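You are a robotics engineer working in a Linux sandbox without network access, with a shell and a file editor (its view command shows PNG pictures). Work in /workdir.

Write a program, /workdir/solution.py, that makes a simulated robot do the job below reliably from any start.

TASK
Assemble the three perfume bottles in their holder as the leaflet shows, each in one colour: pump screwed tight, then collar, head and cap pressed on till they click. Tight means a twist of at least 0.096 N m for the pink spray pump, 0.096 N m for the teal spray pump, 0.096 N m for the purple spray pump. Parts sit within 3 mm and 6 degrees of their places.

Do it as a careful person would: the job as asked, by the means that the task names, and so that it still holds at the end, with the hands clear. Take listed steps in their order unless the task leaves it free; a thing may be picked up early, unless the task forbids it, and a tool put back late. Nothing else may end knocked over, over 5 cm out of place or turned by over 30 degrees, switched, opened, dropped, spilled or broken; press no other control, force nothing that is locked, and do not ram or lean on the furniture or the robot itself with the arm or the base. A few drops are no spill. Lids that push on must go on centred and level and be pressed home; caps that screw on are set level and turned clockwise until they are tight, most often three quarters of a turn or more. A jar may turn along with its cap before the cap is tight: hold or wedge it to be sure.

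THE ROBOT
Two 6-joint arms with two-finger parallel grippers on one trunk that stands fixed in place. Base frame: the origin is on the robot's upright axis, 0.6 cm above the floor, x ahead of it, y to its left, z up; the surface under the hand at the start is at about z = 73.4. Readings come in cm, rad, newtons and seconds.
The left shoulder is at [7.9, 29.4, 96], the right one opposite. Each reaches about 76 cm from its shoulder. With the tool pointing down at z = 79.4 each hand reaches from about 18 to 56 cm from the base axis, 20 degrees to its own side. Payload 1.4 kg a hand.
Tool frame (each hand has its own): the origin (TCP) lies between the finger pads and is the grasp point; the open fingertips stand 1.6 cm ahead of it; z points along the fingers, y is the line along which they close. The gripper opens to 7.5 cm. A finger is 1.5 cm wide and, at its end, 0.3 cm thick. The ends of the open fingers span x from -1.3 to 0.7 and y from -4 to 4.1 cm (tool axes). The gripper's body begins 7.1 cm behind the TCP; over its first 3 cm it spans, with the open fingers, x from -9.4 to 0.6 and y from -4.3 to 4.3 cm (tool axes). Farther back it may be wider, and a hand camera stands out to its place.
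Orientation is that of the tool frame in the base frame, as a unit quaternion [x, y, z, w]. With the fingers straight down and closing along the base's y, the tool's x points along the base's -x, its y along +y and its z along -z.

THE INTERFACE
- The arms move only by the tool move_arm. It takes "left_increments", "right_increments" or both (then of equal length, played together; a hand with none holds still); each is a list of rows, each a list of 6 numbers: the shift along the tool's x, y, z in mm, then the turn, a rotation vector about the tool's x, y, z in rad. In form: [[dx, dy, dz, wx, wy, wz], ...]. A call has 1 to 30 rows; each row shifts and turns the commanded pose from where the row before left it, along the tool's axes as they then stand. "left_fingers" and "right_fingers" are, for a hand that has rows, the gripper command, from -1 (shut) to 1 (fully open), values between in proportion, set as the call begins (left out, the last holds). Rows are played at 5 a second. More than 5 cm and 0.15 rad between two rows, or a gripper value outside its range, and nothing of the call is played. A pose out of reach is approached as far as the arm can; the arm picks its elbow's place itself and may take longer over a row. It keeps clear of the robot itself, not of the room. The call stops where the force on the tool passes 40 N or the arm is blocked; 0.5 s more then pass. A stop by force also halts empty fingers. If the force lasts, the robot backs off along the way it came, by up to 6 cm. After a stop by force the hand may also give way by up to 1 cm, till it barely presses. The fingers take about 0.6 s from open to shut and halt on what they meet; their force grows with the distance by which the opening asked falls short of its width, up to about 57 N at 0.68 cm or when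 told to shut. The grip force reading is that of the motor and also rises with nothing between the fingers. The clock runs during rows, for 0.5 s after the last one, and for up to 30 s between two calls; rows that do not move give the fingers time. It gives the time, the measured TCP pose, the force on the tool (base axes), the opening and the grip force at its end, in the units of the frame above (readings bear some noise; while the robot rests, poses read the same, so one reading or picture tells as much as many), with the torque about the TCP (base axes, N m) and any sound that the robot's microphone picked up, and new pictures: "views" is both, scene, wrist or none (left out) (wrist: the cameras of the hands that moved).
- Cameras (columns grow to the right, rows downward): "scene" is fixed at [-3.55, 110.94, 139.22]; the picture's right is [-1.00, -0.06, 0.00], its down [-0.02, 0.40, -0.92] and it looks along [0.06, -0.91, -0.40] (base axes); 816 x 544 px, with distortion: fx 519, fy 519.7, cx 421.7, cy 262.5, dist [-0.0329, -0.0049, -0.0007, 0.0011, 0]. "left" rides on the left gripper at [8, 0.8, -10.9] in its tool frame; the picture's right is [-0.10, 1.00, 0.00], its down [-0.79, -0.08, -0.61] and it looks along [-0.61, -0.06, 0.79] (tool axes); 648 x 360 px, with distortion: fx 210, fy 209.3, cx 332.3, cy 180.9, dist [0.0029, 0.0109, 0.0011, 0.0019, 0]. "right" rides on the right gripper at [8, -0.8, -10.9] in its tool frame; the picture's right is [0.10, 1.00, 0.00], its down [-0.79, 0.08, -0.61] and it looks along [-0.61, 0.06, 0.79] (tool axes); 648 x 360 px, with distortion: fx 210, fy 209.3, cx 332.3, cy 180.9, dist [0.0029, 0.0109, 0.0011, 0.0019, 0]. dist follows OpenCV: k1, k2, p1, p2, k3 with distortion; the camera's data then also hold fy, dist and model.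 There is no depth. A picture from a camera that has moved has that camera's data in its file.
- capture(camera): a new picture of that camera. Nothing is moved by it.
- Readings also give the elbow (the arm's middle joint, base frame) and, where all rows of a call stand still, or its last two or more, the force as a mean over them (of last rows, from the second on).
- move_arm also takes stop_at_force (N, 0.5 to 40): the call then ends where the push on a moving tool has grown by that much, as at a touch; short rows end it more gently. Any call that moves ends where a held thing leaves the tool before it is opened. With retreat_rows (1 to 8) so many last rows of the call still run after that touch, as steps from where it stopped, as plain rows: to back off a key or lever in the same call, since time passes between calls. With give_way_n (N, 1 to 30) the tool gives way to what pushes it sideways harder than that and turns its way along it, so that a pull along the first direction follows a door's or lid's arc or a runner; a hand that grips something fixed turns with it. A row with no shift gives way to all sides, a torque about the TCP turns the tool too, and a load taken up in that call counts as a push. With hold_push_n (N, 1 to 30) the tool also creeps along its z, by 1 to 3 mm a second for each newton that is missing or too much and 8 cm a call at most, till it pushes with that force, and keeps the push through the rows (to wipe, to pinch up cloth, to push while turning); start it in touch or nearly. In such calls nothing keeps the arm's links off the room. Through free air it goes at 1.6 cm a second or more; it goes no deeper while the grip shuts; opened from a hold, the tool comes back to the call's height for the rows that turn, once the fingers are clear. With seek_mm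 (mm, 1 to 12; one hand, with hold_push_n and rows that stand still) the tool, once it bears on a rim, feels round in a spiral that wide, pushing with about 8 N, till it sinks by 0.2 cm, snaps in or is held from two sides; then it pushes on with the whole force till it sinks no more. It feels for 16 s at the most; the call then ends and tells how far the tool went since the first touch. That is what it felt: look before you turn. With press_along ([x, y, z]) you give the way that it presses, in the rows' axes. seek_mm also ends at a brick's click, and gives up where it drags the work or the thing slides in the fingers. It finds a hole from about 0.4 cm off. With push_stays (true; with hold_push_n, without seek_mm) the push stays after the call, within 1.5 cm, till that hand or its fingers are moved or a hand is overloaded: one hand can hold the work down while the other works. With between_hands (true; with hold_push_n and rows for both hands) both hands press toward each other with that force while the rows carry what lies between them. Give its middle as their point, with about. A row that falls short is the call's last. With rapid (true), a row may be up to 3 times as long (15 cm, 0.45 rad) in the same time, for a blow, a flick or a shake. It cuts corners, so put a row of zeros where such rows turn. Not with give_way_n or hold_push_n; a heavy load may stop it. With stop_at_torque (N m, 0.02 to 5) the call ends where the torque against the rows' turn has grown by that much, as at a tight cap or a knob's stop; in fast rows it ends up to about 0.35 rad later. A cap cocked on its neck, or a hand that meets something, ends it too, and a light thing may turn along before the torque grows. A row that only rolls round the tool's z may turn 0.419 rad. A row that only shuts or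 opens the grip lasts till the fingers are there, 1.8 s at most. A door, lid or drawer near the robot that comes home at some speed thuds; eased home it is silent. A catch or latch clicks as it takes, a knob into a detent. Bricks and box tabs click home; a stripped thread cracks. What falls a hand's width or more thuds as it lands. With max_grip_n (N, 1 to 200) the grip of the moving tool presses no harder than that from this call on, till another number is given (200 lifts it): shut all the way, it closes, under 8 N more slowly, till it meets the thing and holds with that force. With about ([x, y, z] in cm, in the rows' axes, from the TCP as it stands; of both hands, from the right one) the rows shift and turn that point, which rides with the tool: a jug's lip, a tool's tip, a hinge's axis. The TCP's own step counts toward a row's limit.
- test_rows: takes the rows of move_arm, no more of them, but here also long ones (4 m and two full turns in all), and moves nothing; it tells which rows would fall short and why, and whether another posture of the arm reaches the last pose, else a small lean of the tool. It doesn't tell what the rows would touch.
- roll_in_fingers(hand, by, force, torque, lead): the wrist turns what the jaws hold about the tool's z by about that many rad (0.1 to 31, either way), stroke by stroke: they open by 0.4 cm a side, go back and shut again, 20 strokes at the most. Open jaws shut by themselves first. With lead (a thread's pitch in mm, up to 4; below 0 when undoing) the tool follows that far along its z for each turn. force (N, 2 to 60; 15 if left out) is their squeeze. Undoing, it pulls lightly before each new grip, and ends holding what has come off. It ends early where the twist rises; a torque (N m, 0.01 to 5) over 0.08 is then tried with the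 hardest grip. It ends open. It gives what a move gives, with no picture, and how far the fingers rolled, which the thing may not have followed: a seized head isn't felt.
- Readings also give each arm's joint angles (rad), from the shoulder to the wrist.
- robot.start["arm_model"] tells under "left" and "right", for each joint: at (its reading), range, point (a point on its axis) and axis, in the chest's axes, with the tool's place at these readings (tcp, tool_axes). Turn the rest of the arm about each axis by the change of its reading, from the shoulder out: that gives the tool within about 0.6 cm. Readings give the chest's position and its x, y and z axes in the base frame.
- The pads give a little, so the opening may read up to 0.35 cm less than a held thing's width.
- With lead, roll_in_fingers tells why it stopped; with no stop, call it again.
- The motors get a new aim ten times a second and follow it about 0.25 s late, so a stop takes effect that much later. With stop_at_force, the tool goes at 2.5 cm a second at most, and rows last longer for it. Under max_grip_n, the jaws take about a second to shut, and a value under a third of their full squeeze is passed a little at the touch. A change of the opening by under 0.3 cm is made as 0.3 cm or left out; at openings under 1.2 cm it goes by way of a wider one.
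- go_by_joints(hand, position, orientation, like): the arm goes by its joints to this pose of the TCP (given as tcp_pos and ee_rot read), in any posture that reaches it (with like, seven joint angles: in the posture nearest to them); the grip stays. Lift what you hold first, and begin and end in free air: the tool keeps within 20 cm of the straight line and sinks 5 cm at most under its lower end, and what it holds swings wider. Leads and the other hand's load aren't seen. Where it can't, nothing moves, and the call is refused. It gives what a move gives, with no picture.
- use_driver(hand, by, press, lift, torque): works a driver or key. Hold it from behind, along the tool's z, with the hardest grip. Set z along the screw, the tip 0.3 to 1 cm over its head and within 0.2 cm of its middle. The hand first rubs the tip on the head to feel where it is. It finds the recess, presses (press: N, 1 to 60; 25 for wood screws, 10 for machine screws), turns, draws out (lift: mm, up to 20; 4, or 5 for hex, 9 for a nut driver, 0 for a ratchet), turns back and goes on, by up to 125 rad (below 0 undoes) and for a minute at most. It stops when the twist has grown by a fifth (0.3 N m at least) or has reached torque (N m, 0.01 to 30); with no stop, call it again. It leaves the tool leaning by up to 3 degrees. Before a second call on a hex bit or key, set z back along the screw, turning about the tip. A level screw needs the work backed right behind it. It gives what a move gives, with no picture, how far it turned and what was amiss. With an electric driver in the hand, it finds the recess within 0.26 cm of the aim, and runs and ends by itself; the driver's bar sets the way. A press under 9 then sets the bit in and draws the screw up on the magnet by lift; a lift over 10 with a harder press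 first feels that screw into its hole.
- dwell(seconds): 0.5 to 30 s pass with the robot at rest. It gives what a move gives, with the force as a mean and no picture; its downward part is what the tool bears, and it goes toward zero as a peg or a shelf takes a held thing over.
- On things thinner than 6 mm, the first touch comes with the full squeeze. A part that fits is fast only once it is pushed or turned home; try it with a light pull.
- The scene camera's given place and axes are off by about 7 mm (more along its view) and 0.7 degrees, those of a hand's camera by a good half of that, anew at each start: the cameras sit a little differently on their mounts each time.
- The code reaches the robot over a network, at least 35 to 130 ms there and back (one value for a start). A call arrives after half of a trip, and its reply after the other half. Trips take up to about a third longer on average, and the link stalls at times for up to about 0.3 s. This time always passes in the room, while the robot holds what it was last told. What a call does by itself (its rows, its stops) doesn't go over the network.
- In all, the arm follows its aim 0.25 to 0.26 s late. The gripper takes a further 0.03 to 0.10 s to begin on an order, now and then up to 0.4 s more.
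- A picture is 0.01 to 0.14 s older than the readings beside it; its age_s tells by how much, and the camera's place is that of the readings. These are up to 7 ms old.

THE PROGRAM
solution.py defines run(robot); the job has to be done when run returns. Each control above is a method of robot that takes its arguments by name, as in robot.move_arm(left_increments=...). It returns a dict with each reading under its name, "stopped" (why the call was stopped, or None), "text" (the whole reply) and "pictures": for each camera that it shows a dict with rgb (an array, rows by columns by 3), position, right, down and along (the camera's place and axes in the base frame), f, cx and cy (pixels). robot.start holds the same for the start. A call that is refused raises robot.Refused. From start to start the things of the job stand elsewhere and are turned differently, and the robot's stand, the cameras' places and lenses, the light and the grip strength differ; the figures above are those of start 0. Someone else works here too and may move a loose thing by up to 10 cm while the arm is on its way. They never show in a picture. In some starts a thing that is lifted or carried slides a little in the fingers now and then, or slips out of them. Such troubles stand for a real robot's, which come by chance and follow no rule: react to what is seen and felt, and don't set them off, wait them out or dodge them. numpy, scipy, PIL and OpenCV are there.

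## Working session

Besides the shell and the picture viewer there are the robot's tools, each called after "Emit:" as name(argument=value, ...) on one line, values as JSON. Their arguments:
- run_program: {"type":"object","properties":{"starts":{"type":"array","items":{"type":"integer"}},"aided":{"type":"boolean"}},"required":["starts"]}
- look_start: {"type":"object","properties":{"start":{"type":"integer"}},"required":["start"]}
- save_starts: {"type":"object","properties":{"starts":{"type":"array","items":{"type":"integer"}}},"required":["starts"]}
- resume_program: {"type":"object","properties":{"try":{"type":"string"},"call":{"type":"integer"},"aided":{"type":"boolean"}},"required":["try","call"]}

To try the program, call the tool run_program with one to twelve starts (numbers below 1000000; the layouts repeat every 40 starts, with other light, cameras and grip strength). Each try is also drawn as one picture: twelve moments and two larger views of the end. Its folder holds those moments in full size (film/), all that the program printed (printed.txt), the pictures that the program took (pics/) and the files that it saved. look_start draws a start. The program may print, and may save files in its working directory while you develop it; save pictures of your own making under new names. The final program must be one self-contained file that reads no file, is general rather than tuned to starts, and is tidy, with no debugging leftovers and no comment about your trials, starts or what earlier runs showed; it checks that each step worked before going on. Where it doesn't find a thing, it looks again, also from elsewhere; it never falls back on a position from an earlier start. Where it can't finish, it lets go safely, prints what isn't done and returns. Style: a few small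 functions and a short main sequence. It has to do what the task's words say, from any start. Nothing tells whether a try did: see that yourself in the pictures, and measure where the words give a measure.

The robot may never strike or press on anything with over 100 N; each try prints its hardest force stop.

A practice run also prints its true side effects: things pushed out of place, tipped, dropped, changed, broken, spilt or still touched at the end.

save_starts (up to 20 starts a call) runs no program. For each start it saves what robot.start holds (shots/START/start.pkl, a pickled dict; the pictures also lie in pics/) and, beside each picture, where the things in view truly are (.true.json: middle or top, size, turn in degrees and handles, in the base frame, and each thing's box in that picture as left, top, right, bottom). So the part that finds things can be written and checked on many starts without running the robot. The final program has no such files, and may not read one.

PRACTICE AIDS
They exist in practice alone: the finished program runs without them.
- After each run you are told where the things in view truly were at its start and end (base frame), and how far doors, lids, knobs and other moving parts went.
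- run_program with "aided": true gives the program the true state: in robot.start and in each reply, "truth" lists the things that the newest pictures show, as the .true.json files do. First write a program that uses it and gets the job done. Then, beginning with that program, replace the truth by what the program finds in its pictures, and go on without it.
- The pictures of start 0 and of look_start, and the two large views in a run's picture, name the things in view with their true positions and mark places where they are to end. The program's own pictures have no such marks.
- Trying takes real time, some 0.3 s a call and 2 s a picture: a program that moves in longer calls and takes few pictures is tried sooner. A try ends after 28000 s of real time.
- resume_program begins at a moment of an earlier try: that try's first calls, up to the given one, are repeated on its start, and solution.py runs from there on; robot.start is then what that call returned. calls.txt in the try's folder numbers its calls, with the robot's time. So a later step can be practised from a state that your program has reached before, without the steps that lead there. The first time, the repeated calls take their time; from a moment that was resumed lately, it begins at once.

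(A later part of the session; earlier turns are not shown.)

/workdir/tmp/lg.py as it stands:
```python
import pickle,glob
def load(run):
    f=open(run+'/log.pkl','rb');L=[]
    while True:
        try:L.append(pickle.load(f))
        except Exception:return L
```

View /workdir/tmp/a.png

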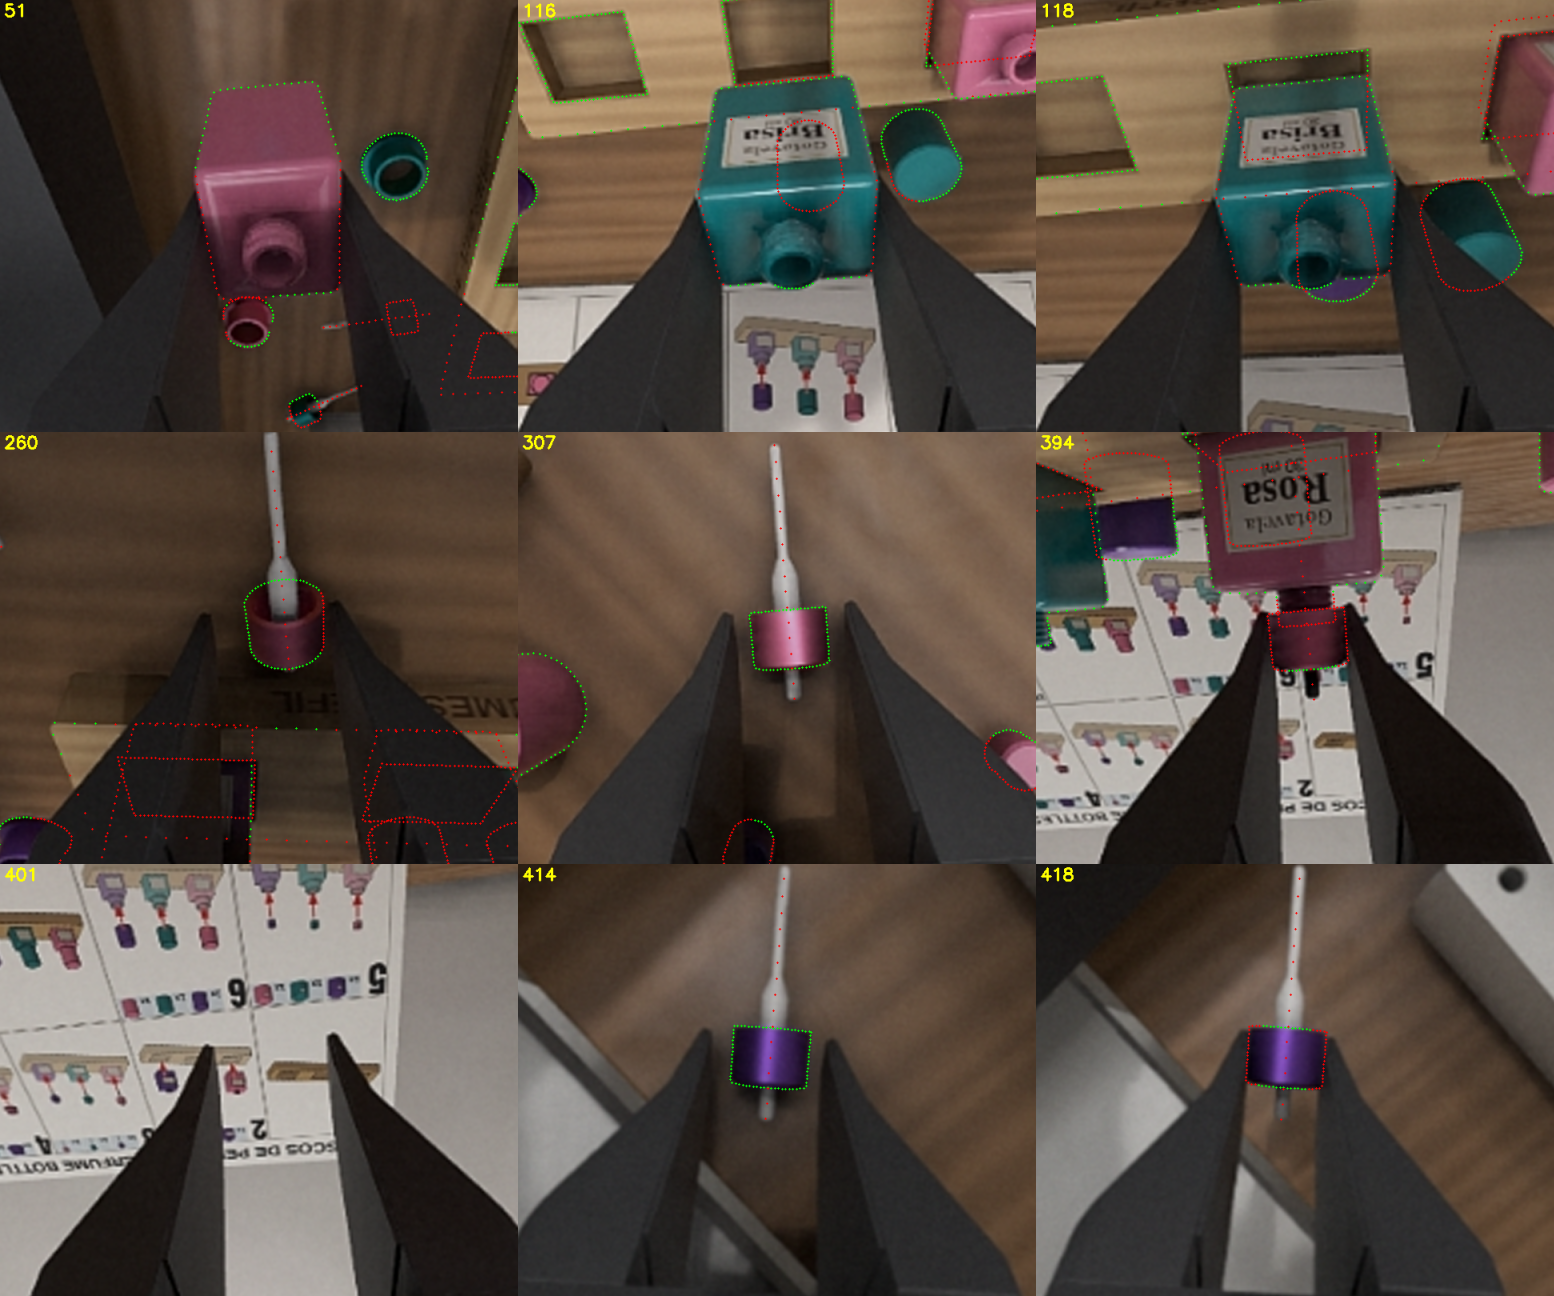

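```bash
cd /workdir/tmp && python3 - <<'E'
from rp import *
L=load('/workdir/runs/014_start2')
for n in range(402,456):
    o=L[n][2]
    if o['pictures']:print(n,o['right_tcp_pos'],round(np.degrees(np.arccos(-Rotation.from_quat(o['right_ee_rot']).as_matrix()[2,2])),1),[(t['centre'],t['tilt'],t['foot_top_z']) for t in o['truth'] if t['name']=='purple spray pump'])
for n in (401,495):
    d=pickle.load(open(f'/workdir/runs/014_start2/w_{n}.pkl','rb'))
    np.set_printoptions(precision=3)
    print(d['arms'][1]['errors'],[ (p[:3,2],p[:3,3]) for k,c,p,_ in d['things'] if (k,c)==('pump','purple') or k=='bottle'])
E
```

```text
404 [23.7, -28.38, 84.95] 31.0 [([22.7, -26.8, 75.2], 90, [74.2, 76.3])]
406 [24.02, -28.35, 80.02] 32.8 [([22.7, -26.8, 75.2], 90, [74.2, 76.3])]
410 [24.16, -28.6, 76.53] 34.7 [([22.7, -26.8, 75.2], 90, [74.2, 76.3])]
414 [24.03, -28.61, 75.95] 34.0 [([22.7, -26.8, 75.2], 90, [74.2, 76.3])]
416 [24.02, -28.53, 75.97] 34.2 [([22.7, -26.8, 75.2], 90, [74.2, 76.3])]
418 [24.04, -28.47, 84.68] 34.1 [([22.6, -26.7, 83.9], 90, [82.9, 85.0])]
420 [35.15, -7.34, 90.93] 59.2 [([36.2, -7.6, 88.3], 3, [84.9, 91.7])]
422 [35.12, -7.13, 88.18] 59.9 [([36.2, -7.4, 85.6], 3, [82.2, 89.0])]
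431 [35.1, -7.26, 87.48] 59.2 [([36.1, -7.5, 84.8], 3, [81.4, 88.2])]
454 [35.12, -7.28, 86.9] 60.0 [([36.1, -7.5, 84.3], 4, [80.9, 87.7])]
[[ -0.024   0.015 -74.39    0.004  -0.009  -0.   ]
 [  0.005   0.005  -0.021   0.015  -0.028   0.01 ]
 [  0.      0.      0.006   0.013   0.002   0.   ]
 [  0.002   0.      0.     -0.      0.001   0.001]
 [  0.044   0.038  -0.245   0.001  -0.005   0.003]
 [  0.     -0.      0.      0.      0.      0.   ]] [(array([-0.001,  0.001,  1.   ]), array([36.215,  9.34 ,  0.6  ])), (array([-0., -0.,  1.]), array([35.775,  0.822,  0.579])), (array([-0.008,  0.006,  1.   ]), array([35.423, -7.702,  0.547])), (array([ 0.648, -0.761, -0.012]), array([ 22.802, -27.583,   1.042]))]
[[  0.002   0.008 -74.484   0.004  -0.006  -0.   ]
 [  0.007  -0.01    0.001   0.024  -0.029   0.01 ]
 [  0.      0.001   0.      0.01    0.011  -0.   ]
 [  0.002   0.001  -0.     -0.      0.001   0.001]
 [  0.022   0.007  -0.052  -0.     -0.006   0.006]
 [ -0.019   0.006  -0.015  -0.      0.001   0.001]] [(array([-0.001,  0.001,  1.   ]), array([36.215,  9.333,  0.597])), (array([ 0.   , -0.002,  1.   ]), array([35.76 ,  0.829,  0.577])), (array([-0.007,  0.005,  1.   ]), array([35.415, -7.702,  0.556])), (array([-0.016, -0.012,  1.   ]), array([35.518, -7.654, 11.047]))]
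```

```bash
cd /workdir && ls && wc -l src/*.py && cat build.sh && cat src/a_geom.py src/b_things.py
```

```text
__pycache__
build.sh
pics
runs
shots
solution.py
src
start0
tmp
  140 src/a_geom.py
   98 src/b_things.py
  280 src/c_vision.py
  109 src/d_world.py
   33 src/dev_log.py
  189 src/e_arm.py
  158 src/f_find.py
  135 src/g_plan.py
   62 src/h_handle.py
   45 src/x_common.py
   20 src/x_exp1.py
   28 src/x_exp2.py
   12 src/x_exp3.py
   11 src/x_survey.py
 1320 total
#!/bin/bash
cd /workdir; cat src/[a-m]_*.py "$@" > solution.py; python3 -m py_compile solution.py
"""Assemble three perfume bottles in their holder: bottle, pump, collar, head and cap.

Lengths are in cm. The world frame is the base frame shifted so that the table top is z = 0.
A Kalman filter fits the outlines of all things to the hand cameras' pictures and, with them,
the errors of both arms. Grasps and paths are planned against that model of the room.
"""
import itertools

import cv2
import numpy as np
from scipy.spatial.transform import Rotation

# ---------------------------------------------------------------- geometry

X, Y, Z = np.eye(3)
DOWN = np.diag([-1.0, 1.0, -1.0])
norm = np.linalg.norm
inv = np.linalg.inv


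def rot(vector):
    return Rotation.from_rotvec(vector).as_matrix()


def rotvec(matrix):
    return Rotation.from_matrix(matrix).as_rotvec()


def pose(position=(0, 0, 0), axes=np.eye(3)):
    result = np.zeros(np.broadcast_shapes(np.shape(position)[:-1], axes.shape[:-2]) + (4, 4))
    result[..., :3, :3], result[..., :3, 3], result[..., 3, 3] = axes, position, 1
    return result


def apply(frame, points):
    offset = frame[:3, 3] if frame.ndim == 2 else frame[:, None, :3, 3]
    return points @ np.swapaxes(frame[..., :3, :3], -1, -2) + offset


def local(frame, points):
    return (points - frame[:3, 3]) @ frame[:3, :3]


def shifted(frames, shift):
    return pose(shift) @ frames


def nudge(frame, twist):
    """Shift a frame and turn it about its own origin, both in the outer axes."""
    return pose(frame[:3, 3] + twist[:3], rot(twist[3:]) @ frame[:3, :3])


def gap(start, end):
    """The twist that nudges start to end."""
    return np.r_[end[:3, 3] - start[:3, 3], rotvec(end[:3, :3] @ start[:3, :3].T)]


def lever(offset):
    """Matrix that carries a twist over to a point at the given offset."""
    result = np.eye(6)
    result[:3, 3:] = np.cross(np.eye(3), offset).T
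    return result


def unit(vectors):
    return vectors / (norm(vectors, axis=-1, keepdims=True) + 1e-12)


def heading(vector):
    return np.arctan2(vector[1], vector[0])


def wrap(angle):
    return (angle + np.pi) % (2 * np.pi) - np.pi


def tool_axes(yaw, tilt=0.0):
    """Tool axes with level jaws: fingers down, leaned forward by tilt, then turned by yaw."""
    return rot(np.multiply.outer(yaw, Z)) @ rot(np.multiply.outer(tilt, -Y)) @ DOWN


def box_distance(points, half):
    excess = np.abs(points) - half
    return norm(np.maximum(excess, 0), axis=-1) + np.minimum(excess.max(-1), 0)


# ---------------------------------------------------------------- kinematics

SHOULDERS = {"left": np.array([6.0, 30.0, 96.0]), "right": np.array([6.0, -30.0, 96.0])}
LINKS = np.array([[0, 0, 0], [2.0, 0, 0], [0, 0, 26.4], [24.5, 0, 6.0], [7.4, 0, 0], [0, 0, 0]])
JOINT_AXES = np.array([Z, Y, Y, Y, Z, X])
TOOL = pose([16.63, 0, -4.4], rot(Y * np.pi / 2))
LOWEST = np.array([-2.5, -1.53, -1.25, -1.535, -1.535, -2.059])
HIGHEST = np.array([2.5, 2.05, 1.48, 1.535, 1.535, 2.059])


def link_frames(joints):
    """The frames of the six joints and of the tool, from the shoulder."""
    frames = [np.eye(4)]
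    for link, axis, angle in zip(LINKS, JOINT_AXES, np.transpose(joints)):
        frames.append(frames[-1] @ pose(link, rot(np.multiply.outer(angle, axis))))
    return np.array(frames[1:] + [frames[-1] @ TOOL])


def joint_twists(joints):
    """The tool's twist for a unit turn of each joint, as columns."""
    frames = link_frames(joints)
    axes = np.einsum("nij,nj->ni", frames[:6, :3, :3], JOINT_AXES)
    return np.c_[np.cross(axes, frames[6, :3, 3] - frames[:6, :3, 3]), axes].T


def weight_torques(joints):
    """Rough torques (N m) that the arm's own weight puts on its joints."""
    frames = link_frames(joints)
    centres = np.vstack([frames[2:5, :3, 3], apply(frames[6], np.array([-4.4, 0, -9.0]))])
    weights = np.outer([1.0, 0.8, 0.5, 0.7], -0.098 * Z)
    return np.array([np.cross(centres - frame[:3, 3], weights)[max(j - 1, 0) if j < 5 else 3:].sum(0)
                     @ frame[:3, :3] @ JOINT_AXES[j] for j, frame in enumerate(frames[:6])])


def solve_joints(tools):
    """Joint angles for tool poses given from the shoulder, and their room to the limits."""
    side, along = tools[..., :3, 0], tools[..., :3, 2]
    wrist = tools[..., :3, 3] - TOOL[0, 3] * along + TOOL[2, 3] * side
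    swing = np.arctan2(wrist[..., 1], wrist[..., 0])
    out = np.stack([np.cos(swing), np.sin(swing), 0 * swing], -1)
    across = np.cross(Z, out)
    pitch = np.arctan2(-along[..., 2], (along * out).sum(-1))
    veer = np.arcsin(np.clip((along * across).sum(-1), -1, 1))
    hinge = np.sin(pitch)[..., None] * out + np.cos(pitch)[..., None] * Z
    roll = np.arctan2((tools[..., :3, 1] * hinge).sum(-1), -(side * hinge).sum(-1))
    reach = (wrist * out).sum(-1) - LINKS[1, 0] - LINKS[4, 0] * np.cos(pitch)
    rise = wrist[..., 2] + LINKS[4, 0] * np.sin(pitch)
    upper, fore = norm(LINKS[2]), norm(LINKS[3])
    bend = np.arccos(np.clip((reach ** 2 + rise ** 2 - upper ** 2 - fore ** 2) / (2 * upper * fore), -1, 1))
    shoulder = np.arctan2(reach, rise) - np.arctan2(fore * np.sin(bend), upper + fore * np.cos(bend))
    elbow = bend - np.arctan2(LINKS[3, 0], LINKS[3, 2])
    joints = np.stack([swing, shoulder, elbow, pitch - shoulder - elbow, veer, roll], -1)
    return joints, np.minimum(joints - LOWEST, HIGHEST - joints).min(-1)


# ---------------------------------------------------------------- things

COLOURS = ("pink", "teal", "purple")  # from left to right, as on the leaflet
KINDS = ("bottle", "pump", "collar", "head", "cap")  # in the leaflet's order
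POCKET_HALF, POCKET_STEP, POCKET_FLOOR, HOLDER_TOP = np.array([1.82, 2.21]), 8.5, 0.58, 2.12
CORNERS = np.array([[1, 1], [-1, 1], [-1, -1], [1, -1]])


class Prism:
    """An upright prism on a rounded rectangle; given one half width only, a cylinder."""

    def __init__(self, bottom, top, half_x, half_y=None, radius=None, bevel=0.05):
        self.bottom, self.top, self.radius = bottom, top, radius or half_x
        self.half = np.array([half_x, half_y or half_x])
        angles = (np.arange(32) + 0.5) * np.pi / 16
        circle = np.c_[np.cos(angles), np.sin(angles)]
        rings = [(bottom, 0), (top - bevel, 0), (top - 0.3 * bevel, 0.3 * bevel), (top, 0.9 * bevel)]
        self.corners = np.vstack([np.c_[np.sign(circle) * (self.half - self.radius) + circle * (self.radius - inset),
                                        np.full(32, height)] for height, inset in rings])

    def distance(self, points):
        aside = box_distance(points[..., :2], self.half - self.radius) - self.radius
        above = np.maximum(self.bottom - points[..., 2], points[..., 2] - self.top)
        return np.hypot(np.maximum(aside, 0), np.maximum(above, 0)) + np.minimum(np.maximum(aside, above), 0)


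SHAPES = {
    "bottle": [Prism(0, 5.2, 2.08, 1.68, 0.28, 0.22), Prism(5.2, 6.2, 0.76)],
    "pump": [Prism(0, 1.5, 1.03)],
    "collar": [Prism(0, 0.35, 1.65), Prism(0, 1.65, 1.4, bevel=0.1)],
    "head": [Prism(0, 1.3, 0.68)],
    "cap": [Prism(0, 3.6, 1.64, bevel=0.1)],
    "holder": [Prism(0, HOLDER_TOP, 3.5, 12.5, 0.05)],
    "block": [Prism(0, 5.1, 8.5, 1.6, 0.2, 0.1)],
    "leaflet": [Prism(0, 30.0, 8.5, 21.0, 0.1)],
}
PUMP_RODS = [Prism(-4.27, -1.45, 0.15), Prism(-1.0, 0, 0.36), Prism(1.55, 2.45, 0.2)]  # tube, body, stem
HOLDER_RIMS = [np.c_[CORNERS * half + [0, offset], np.full(4, HOLDER_TOP)] for half, offset in
               [(SHAPES["holder"][0].half, 0)] + [(POCKET_HALF, k * POCKET_STEP) for k in (-1, 0, 1)]]


class Thing:
    """A part or a fixture. While an arm holds it, its place is kept in that hand's frame."""

    def __init__(self, kind, colour, place):
        self.kind, self.colour, self.place = kind, colour, place
        self.prisms = list(SHAPES[kind])
        self.rods = PUMP_RODS if kind == "pump" else []
        self.arm = None

    def __str__(self):
        return f"{self.colour} {self.kind}"

    @property
    def frame(self):
        return self.arm.hand @ self.place if self.arm else self.place

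    @property
    def middle(self):
        return apply(self.frame, Z * self.prisms[-1].top / 2)

    @property
    def skin(self):
        """A few points of the surface, in the thing's own frame."""
        return np.vstack([prism.corners[1::5] for prism in self.prisms] + [rod.corners[::24] for rod in self.rods])

    def distance(self, points):
        points = local(self.frame, points)
        return np.min([prism.distance(points) for prism in self.prisms + self.rods], axis=0)


# ---------------------------------------------------------------- the hand's shape

FULL_OPENING = 7.5
PAD = np.array([0, 0, 0.9])  # the middle of the fingertip pads, in the hand's frame
OPEN_TIP = np.array([0.6, 3.88, 1.42])  # the corner of an open finger that its camera sees topmost
# Sections of a finger: z, least x, greatest x and thickness.
FINGER = np.array([[1.63, -0.6, 0.55, 0.25], [0.2, -1.6, 0.7, 0.45], [-1.8, -2.9, 0.7, 0.9],
                   [-3.9, -4.4, 0.7, 1.7], [-5.4, -9.4, 0.7, 2.35], [-7.0, -9.4, 0.7, 2.35]])
# Balls round the gripper's body, the camera's rod and the camera: centre and radius.
BODY = np.array([[x, y, -8.5, 2.0] for x in (-1.2, -4.4, -7.6) for y in (-3.2, 0, 3.2)]
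                + [[-4.4, 0, z, 3.3] for z in (-12, -15, -18)]
                + [[x, 0, -12, 1.3] for x in (1, 3.5, 6)] + [[8.8, 0, -12, 2.2]])


def finger_corners(opening, sections=FINGER):
    """Corners of both fingers, by finger, section and corner."""
    return np.array([[[[x, side * (opening / 2 + y), z] for x in (least, (least + most) / 2, most) for y in (0, thick)]
                      for z, least, most, thick in sections] for side in (-1, 1)])


def hand_balls(opening):
    """The hand as balls (centre and radius) in its own frame."""
    sections = np.vstack([FINGER, (FINGER[1:4] + FINGER[:3]) / 2])
    points = finger_corners(opening, sections).reshape(-1, 3)
    return np.vstack([np.c_[points, np.zeros(len(points))], BODY])
```

```bash
cd /workdir && cat src/c_vision.py src/d_world.py
```

```text
# ---------------------------------------------------------------- pictures

GREY_PATCH = np.s_[305:345, 230:400]  # the gripper's body, which gives the white balance


def sample(image, pixels):
    pixels = pixels.astype(np.float32)
    flat = pixels[None] if pixels.ndim == 2 else pixels
    values = cv2.remap(image, flat[..., 0], flat[..., 1], cv2.INTER_LINEAR, borderMode=cv2.BORDER_REPLICATE)
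    return (values[0] if pixels.ndim == 2 else values).astype(np.float32) / 255


def colour_masks(rgb):
    logs = np.log(cv2.GaussianBlur(rgb.astype(np.float32), (0, 0), 0.7) + 6)
    logs -= logs[GREY_PATCH].mean((0, 1))
    red, light, blue = logs[..., 0] - logs[..., 1], logs[..., 1], logs[..., 2] - logs[..., 1]
    neutral = np.hypot(red, blue) < 0.16
    masks = {"pink": (red > 0.36) & (blue > -0.04) & (blue < 0.75 * red),
             "purple": (blue > 0.2) & (red > 0.1) & (blue > 0.9 * red),
             "teal": (red < -0.17) & (blue > 0.6 * red - 0.1),
             "wooden": (blue < -0.15) & (red > 0.03) & (red < 0.1 - 1.1 * blue),
             "white": neutral & (light > 0.55),
             "black": neutral & (light < 0.4)}
    wood = masks["wooden"]
    masks["pale"] = wood
    if wood.sum() > 1000:  # the holder's wood is yellower and lighter than the table's
        yellow = blue * np.median(red[wood]) / np.median(blue[wood]) - red
        masks["pale"] = wood * np.clip((yellow + 0.12 * (light - np.median(light[wood]))) / 0.16, 0, 1)
    masks = {name: (mask * 255).astype(np.uint8) for name, mask in masks.items()}
    masks["purple"] = cv2.dilate(masks["purple"], np.ones((3, 3))) * (blue > -0.05)  # its edge drowns in the wood's colour
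    ridges = cv2.morphologyEx(logs.min(-1), cv2.MORPH_TOPHAT, np.ones((11, 11)))
    masks["streak"] = cv2.dilate(np.clip(ridges * 500 - 50, 0, 255).astype(np.uint8), np.ones((3, 3)))
    return masks


class Picture:
    """A hand camera's picture with the state in which the arm took it."""

    def __init__(self, data, arm):
        self.arm, self.posture, self.opening = arm, arm.posture, arm.opening
        self.rgb = np.ascontiguousarray(data["rgb"], np.uint8)
        self.size = np.array(self.rgb.shape[1::-1])
        self.focal = np.array([data["f"], data.get("fy", data["f"])])
        self.centre = np.array([data["cx"], data["cy"]])
        self.distortion = np.array(data.get("dist", np.zeros(5)))
        self.masks = colour_masks(self.rgb)
        self.free = self.beside_gripper()

    @property
    def camera(self):
        return self.arm.true_hand(self.posture) @ self.arm.mount

    def project(self, points):
        """Pixels of points that are given in the camera's frame."""
        x, y = np.moveaxis(points[..., :2] / np.maximum(points[..., 2:], 0.1), -1, 0)
        k1, k2, p1, p2 = self.distortion[:4]
        square = np.minimum(x * x + y * y, 4)
        radial = 1 + k1 * square + k2 * square ** 2 + 2 * np.clip(p1 * y + p2 * x, -0.01, 0.01)
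        return np.stack([x * radial + p2 * square, y * radial + p1 * square], -1) * self.focal + self.centre

    def ray(self, pixel):
        ray = np.r_[(pixel - self.centre) / self.focal, 1]
        return ray + np.r_[(pixel - self.project(ray)) / self.focal, 0]

    def point_at(self, pixel, height):
        camera = self.camera
        ray = camera[:3, :3] @ self.ray(pixel)
        return camera[:3, 3] + ray * (height - camera[2, 3]) / min(ray[2], -0.01)

    def beside_gripper(self):
        """Mask of what neither the picture's border nor the hand itself hides."""
        hidden = np.full(self.rgb.shape[:2], 255, np.uint8)
        hidden[1:-1, 1:-1] = 0
        solids = [finger[k:k + 2].reshape(-1, 3) for finger in finger_corners(self.opening) for k in range(5)]
        solids.append(np.array(list(itertools.product((0.7, -4), (-5.5, 5.5), (-6.0, -13)))))
        for solid in solids:
            pixels = self.project(local(self.arm.mount, solid))
            cv2.fillConvexPoly(hidden, cv2.convexHull(np.round(pixels).astype(np.int32)), 255)
        return 255 - cv2.dilate(hidden, np.ones((7, 7)))


def fingertip_pixels(pictures):
    """The open fingertips, which stay sharp in the mean of pictures from different places."""
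    mean = np.mean([picture.rgb[..., 0] for picture in pictures], axis=0, dtype=np.float32)
    tips = []
    for side in (-1, 1):
        guess = pictures[0].project(local(pictures[0].arm.mount, OPEN_TIP * [1, side, 1]))
        left, top = np.round(guess).astype(int) - 35
        window = cv2.resize(mean[top:top + 70, left:left + 70], None, fx=4, fy=4, interpolation=cv2.INTER_CUBIC)
        dark = np.percentile(window[-40:], 8)
        mask = window < dark + 0.4 * (np.percentile(window, 60) - dark)
        labels = cv2.connectedComponents(mask.astype(np.uint8))[1]
        rows, columns = np.nonzero(labels == np.bincount(labels[-1], labels[-1] > 0).argmax())
        corner = np.array([columns[rows < rows.min() + 8].mean(), rows.min()])
        tips.append((corner + 0.5) / 4 - 0.5 + [left, top])
    return tips


# ---------------------------------------------------------------- outlines

class Outline:
    """Points on the outline that a thing should show in a picture."""

    def __init__(self, thing, picture, camera):
        self.thing, self.picture, self.camera = thing, picture, camera
        self.view = inv(camera) @ thing.frame
        self.range = norm(thing.middle - camera[:3, 3])
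        solids = HOLDER_RIMS if thing.kind == "holder" else [prism.corners for prism in thing.prisms]
        solids = [apply(self.view, solid) for solid in solids]
        self.hulls, self.points, self.normals = [], np.zeros((0, 3)), np.zeros((0, 2))
        pixels = picture.project(np.vstack(solids))
        self.low, self.high = pixels.min(0) - 3, pixels.max(0) + 3
        if thing.kind in (*KINDS, "holder") and (self.high > 0).all() and (self.low < picture.size).all():
            self.trace(solids)
        self.whole = max(len(self.points), 1)

    def trace(self, solids):
        owners = []
        for index, solid in enumerate(solids):
            if self.thing.kind == "holder":
                solid = np.vstack([np.linspace(a, b, 12) for a, b in zip(solid, np.roll(solid, 1, 0))])
                solid = solid[solid[:, 2] > 0.4 * norm(solid[:, :2], axis=1)]
            if len(solid) < 14 or solid[:, 2].min() < 1:
                continue
            flat = (solid[:, :2] / solid[:, 2:]).astype(np.float32)
            start = solid[cv2.convexHull(flat, returnPoints=False).ravel()]
            corners = self.picture.project(start)
            sides = np.roll(corners, -1, 0) - corners
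            normals = unit(sides[:, ::-1] * [1, -1])
            ends = np.cumsum(norm(sides, axis=1))
            steps = np.arange(0.01, ends[-1] - 0.01, max(1.5, ends[-1] / 90))
            side = np.searchsorted(ends, steps)
            rest = ((ends[side] - steps) / norm(sides[side], axis=1))[:, None]
            is_pocket = self.thing.kind == "holder" and index > 0
            self.points = np.vstack([self.points, start[side] * rest + np.roll(start, -1, 0)[side] * (1 - rest)])
            self.normals = np.vstack([self.normals, normals[side] * (-1 if is_pocket else 1)])
            owners += [len(self.hulls)] * len(side)
            real = norm(sides, axis=1) > 1e-3
            self.hulls.append((normals[real], (normals * corners).sum(1)[real]))
        if self.thing.kind != "holder" and len(self.hulls) > 1:
            outside = self.outside(self.pixels)
            outside[owners, np.arange(len(owners))] = np.inf
            self.keep(outside.min(0) > 1)

    @property
    def pixels(self):
        return self.picture.project(self.points)

    def outside(self, pixels):
        """How far pixels lie outside each of the thing's convex pieces."""
        return np.array([(pixels @ normals.T - offsets).max(1) for normals, offsets in self.hulls])

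    def keep(self, chosen):
        self.points, self.normals = self.points[chosen], self.normals[chosen]

    def in_sight(self, points, others):
        """Which of the points no other thing hides or blends with."""
        if not len(points):
            return np.zeros(0, bool)
        pixels, eye = self.picture.project(points), self.camera[:3, 3]
        clear = sample(self.picture.free, pixels) > 0.9
        for other in others:
            if other.thing is self.thing or (other.low > pixels.max(0)).any() or (other.high < pixels.min(0)).any():
                continue
            if other.thing.kind not in KINDS:
                clear &= ~blocks_sight(other.thing, apply(self.camera, points), eye)
            elif other.hulls and (other.range < self.range or other.thing.colour == self.thing.colour
                                  or self.thing.kind not in KINDS):
                clear &= other.outside(pixels).min(0) > 2
        return clear

    def contrast(self, reach):
        """The best share of the outline that has the thing's colour inside only, and the points' shifts."""
        mask, pixels = self.picture.masks[self.thing.colour], self.pixels
        steps = np.linspace(-reach, reach, 2 * int(min(reach, 12)) + 1)
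        turns = np.linspace(-reach, reach, 7) / 2 if self.thing.kind == "holder" else [0]
        moves = np.stack(np.meshgrid(steps, steps, turns), -1).reshape(-1, 1, 3)
        spokes = (pixels - pixels.mean(0))[:, ::-1] * [1, -1]
        spokes /= norm(spokes, axis=1).max() + 1e-9
        some = slice(0, None, len(pixels) // 50 + 1)
        places, across = pixels[some] + moves[..., :2] + moves[..., 2:] * spokes[some], self.normals[some] * max(1.2, reach / 10)
        scores = (sample(mask, places - across) - sample(mask, places + across)).mean(1)
        best = np.argmax(scores - 0.1 * norm(moves[:, 0], axis=1) / (reach + 1))
        return scores[best], moves[best, :, :2] + moves[best, :, 2:] * spokes

    def edge_offsets(self, offsets, reach):
        """How far out the picture's edge lies from each point, and where there is one."""
        pixels, rgb = self.pixels, self.picture.rgb

        def across(image, offsets, steps):
            return sample(image, pixels[:, None] + (offsets[:, None] + steps)[..., None] * self.normals[:, None])

        steps = np.arange(-reach, reach + 0.1, 0.5)
        if self.thing.kind == "holder":
            inner, outer = (np.log(across(rgb, offsets + d, steps)[..., 1] + 0.03) for d in (-0.7, 0.7))
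            strength = (inner - outer) * across(self.picture.masks["wooden"], offsets - 2, steps) / 0.07
        else:
            mask = self.picture.masks[self.thing.colour]
            strength = sum(across(mask, offsets - d, steps) - across(mask, offsets + d, steps)
                           for d in (0.5, 1.5, 2.5)) / 2.2
        offsets = offsets + steps[(strength * (1 - 0.03 * np.abs(steps))).argmax(1)]
        for _ in range(2):
            profile = across(rgb, offsets, np.arange(-2, 2.1, 0.5)) ** 1.8
            inner, outer = profile[:, :2].mean(1), profile[:, -2:].mean(1)
            weights, shade = inner - outer, unit(inner + outer)
            if self.thing.kind in KINDS:
                weights = weights - 0.8 * shade * (weights * shade).sum(1, keepdims=True)
            share = np.einsum("nkc,nc->nk", profile - outer[:, None], weights)
            share /= ((inner - outer) * weights).sum(1, keepdims=True) + 1e-9
            offsets = offsets + 0.5 * np.clip(share[:, 1:-1], -0.2, 1.2).sum(1) - 1.75
        return offsets, strength.max(1) > 1

    def rod_offsets(self, others, shift, reach):
        """Points on the middle line of a pump's white rods, their normals and offsets."""
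        spots = np.array([[height, rod.radius] for rod in self.thing.rods
                          for height in np.arange(rod.bottom + 0.25, rod.top - 0.15, 0.15)])
        points = apply(self.view, np.outer(spots[:, 0], Z))
        pixels = self.picture.project(points)
        widths = np.maximum(spots[:, 1] * self.picture.focal[0] / np.maximum(points[:, 2], 1), 1)
        normals = unit((self.picture.project(points + 0.01 * self.view[:3, 2]) - pixels)[:, ::-1] * [1, -1])
        steps = (normals @ shift)[:, None] + np.arange(-reach, reach + 0.1, 0.125)

        def blue(offsets):
            places = pixels[:, None] + (steps + offsets[:, None])[..., None] * normals[:, None]
            return sample(self.picture.rgb, places).min(-1)

        rises = [blue(side * (widths - 0.8)) - blue(side * (widths + 0.8)) for side in (-1, 1)]
        best = np.arange(len(points)), cv2.blur(rises[0] + rises[1], (7, 1)).argmax(1)
        found = np.minimum(*rises)[best] > 0.02 + 0.1 * blue(0 * widths)[best]
        found &= self.in_sight(points, others) & (self.outside(pixels).min(0) > 2)
        return points[found], normals[found], steps[best][found]

    def slopes(self, points, normals):
        """Change of the points' offsets with a twist of the thing, in world axes."""
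        depth = points[:, 2:]
        push = np.c_[normals, -(normals * points[:, :2] / depth).sum(1)] * self.picture.focal[0] / depth
        axes = self.camera[:3, :3]
        return np.c_[push @ axes.T, np.cross(points - self.view[:3, 3], push) @ axes.T]


def blocks_sight(fixture, points, eye):
    """Which points lie behind a box-shaped fixture; the holder's pockets are open."""
    prism, points, eye = fixture.prisms[0], local(fixture.frame, points), local(fixture.frame, eye)
    rays = eye - points + 1e-9
    crossings = [(np.r_[side * (prism.half + 0.15), height] - points) / rays
                 for side, height in ((-1, prism.bottom - 1), (1, prism.top + 0.15))]
    enters, leaves = np.minimum(*crossings).max(1), np.maximum(*crossings).min(1)
    hidden = (enters < leaves) & (leaves > 0) & (enters < 1)
    if fixture.kind == "holder":
        for pocket in np.outer((-1, 0, 1), [0, POCKET_STEP]):
            ends = points[:, :2], (points + leaves[:, None] * rays)[:, :2]
            hidden &= np.max([box_distance(end - pocket, POCKET_HALF) for end in ends], axis=0) > 0
    return hidden


class Match:
    """The edges found along an outline, as normal equations for the thing's twist."""

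    def __init__(self, outline, others, search, reach):
        self.thing = outline.thing
        shifts = outline.contrast(search)[1] if search > reach else 0 * outline.normals
        shift, expected = shifts[0], (outline.normals * shifts).sum(1)
        offsets, found = outline.edge_offsets(expected, reach)
        self.share = np.mean(found & (np.abs(offsets) < 1))
        self.found = found.mean() > (0.2 if self.thing.kind not in KINDS else 0.4) and found.sum() >= 8
        expected = expected[found]
        slopes, offsets = outline.slopes(outline.points[found], outline.normals[found]), offsets[found]
        slopes = np.c_[slopes, outline.normals[found], np.ones(len(offsets))]
        if self.thing.rods:
            points, normals, more = outline.rod_offsets(others, shift, max(reach, min(search, 8)))
            slopes = np.vstack([slopes, np.c_[outline.slopes(points, normals), normals, np.zeros(len(more))]])
            offsets, expected = np.r_[offsets, more], np.r_[expected, normals @ shift]
        weights = 1 / (1 + ((offsets - expected) / (0.3 * reach)) ** 2) ** 2 / (0.25 * reach) ** 2
        # The last three unknowns let a whole outline shift and swell a little, and are eliminated.
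        matrix = slopes.T @ (slopes * weights[:, None]) + np.diag([0] * 6 + [100, 100, 25])
        vector = slopes.T @ (weights * offsets)
        carry = matrix[:6, 6:] @ inv(matrix[6:, 6:])
        self.matrix, self.vector = matrix[:6, :6] - carry @ matrix[6:, :6], vector[:6] - carry @ vector[6:]


# ---------------------------------------------------------------- the model of the room

STANDING = np.array([1, 1, 0.01, 0.002, 0.002, 0.2])  # doubt about a thing that stands on the table
LYING = np.array([1, 1, 0.5, 0.15, 0.15, 0.15])
BEAM_MIDDLE, BEAM_HALF = np.array([2.0, 0, 12.3]), np.array([12.0, 41.0, 3.5])  # carries the shoulders


class World:
    """All things and both arms' errors, with one joint covariance."""

    def __init__(self, robot):
        self.covariance = np.zeros((0, 0))
        self.slots = {}
        self.things = {}
        self.pictures = []
        self.arms = [Arm(robot, side, self) for side in SHOULDERS]

    def doubt(self, owner, deviations, anew=False):
        """Add to the uncertainty of an arm or a thing, or set it anew."""
        if owner not in self.slots:
            self.slots[owner] = len(self.covariance) + np.arange(len(deviations))
            self.covariance = np.pad(self.covariance, (0, len(deviations)))
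        slot = self.slots[owner]
        if anew:
            self.fade(slot, 0)
        self.covariance[slot, slot] += np.square(deviations)

    def fade(self, slot, factor):
        self.covariance[slot] *= factor
        self.covariance[:, slot] *= factor

    def add(self, thing, deviations):
        self.things[thing.colour, thing.kind] = thing
        self.doubt(str(thing), deviations, anew=True)

    def hand_slopes(self, arm, posture, point):
        """Twist of a point that rides with the hand, by all unknowns."""
        slopes = np.zeros((6, len(self.covariance)))
        slopes[:, self.slots[arm]] = lever(point - arm.true_hand(posture)[:3, 3]) @ arm.error_slopes(posture)
        return slopes

    def thing_slopes(self, thing):
        slopes, axes = np.zeros((6, len(self.covariance))), np.eye(3)
        if thing.arm:
            slopes, axes = self.hand_slopes(thing.arm, thing.arm.posture, thing.frame[:3, 3]), thing.arm.hand[:3, :3]
        slopes[:, self.slots[str(thing)]] = np.kron(np.eye(2), axes)
        return slopes

    def hand_over(self, thing, arm):
        """From now on the thing rides with this arm's hand or, given None, rests where it is."""
        slot, before = self.slots[str(thing)], self.thing_slopes(thing)
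        thing.place, thing.arm = inv(arm.hand) @ thing.frame if arm else thing.frame, arm
        after, change = self.thing_slopes(thing), np.eye(len(self.covariance))
        change[slot] += after[:, slot].T @ (before - after)
        self.covariance = change @ self.covariance @ change.T

    def outlines(self, picture):
        camera = picture.camera
        return [Outline(thing, picture, camera) for thing in self.things.values()]

    def matches(self, picture, covariance, widest, reach):
        """Each visible thing's match, with the slopes of its twist against the camera."""
        outlines = self.outlines(picture)
        camera_slopes = self.hand_slopes(picture.arm, picture.posture, np.zeros(3))
        for outline in outlines:
            outline.keep(outline.in_sight(outline.points, outlines))
            if len(outline.points) >= 10:
                slopes = self.thing_slopes(outline.thing) - lever(outline.thing.frame[:3, 3]) @ camera_slopes
                moves = outline.slopes(outline.points, outline.normals)
                spread = np.sqrt(np.max((moves @ (slopes @ covariance @ slopes.T) * moves).sum(1)) + 1e-6)
                yield Match(outline, outlines, min(3 * spread, widest), reach), slopes

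    def observe(self, picture):
        """Correct the model by a picture. Gives, for things in view, the share of outline that fits."""
        size = len(self.covariance)
        change, covariance, matches = np.zeros(size), self.covariance, []
        for widest, reach in ((24, 4), (12, 4), (0, 3), (0, 2), (0, 2)):
            matches = list(self.matches(picture, covariance, widest, reach))
            matrix, vector = np.zeros((size, size)), np.zeros(size)
            for match, slopes in matches:
                if match.found and (reach > 2 or match.share > 0.3):
                    matrix += slopes.T @ match.matrix @ slopes
                    vector += slopes.T @ match.vector
            covariance = np.linalg.solve(np.eye(size) + self.covariance @ matrix, self.covariance)
            step = covariance @ (vector + matrix @ change) - change
            change += step
            for arm in self.arms:
                arm.correct(step[self.slots[arm]])
            for thing in self.things.values():
                thing.place = nudge(thing.place, step[self.slots[str(thing)]])
        self.covariance = (covariance + covariance.T) / 2
        return {match.thing: match.share for match, _ in matches}

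    def clearance(self, balls, skip=(), table=True):
        """Least distance of each set of balls (centre and radius) from the room and the things in it."""
        points, radii = balls[..., :3], balls[..., 3]
        room = (box_distance(points - BEAM_MIDDLE, BEAM_HALF) - radii).min(-1) - 0.8
        if table:
            room = np.minimum(room, (points[..., 2] - radii).min(-1))
        for thing in self.things.values():
            if thing not in skip and not thing.arm:
                size = 20 if thing.kind == "holder" or thing.kind == "block" else 30 if thing.kind == "leaflet" else 8
                near = np.square(points - thing.middle).sum(-1) < np.square(size + radii)
                distances = np.full(radii.shape, np.inf)
                distances[near] = thing.distance(points[near]) - radii[near]
                room = np.minimum(room, distances.min(-1) - (0.7 if thing.kind == "leaflet" else 0))
        return room
```

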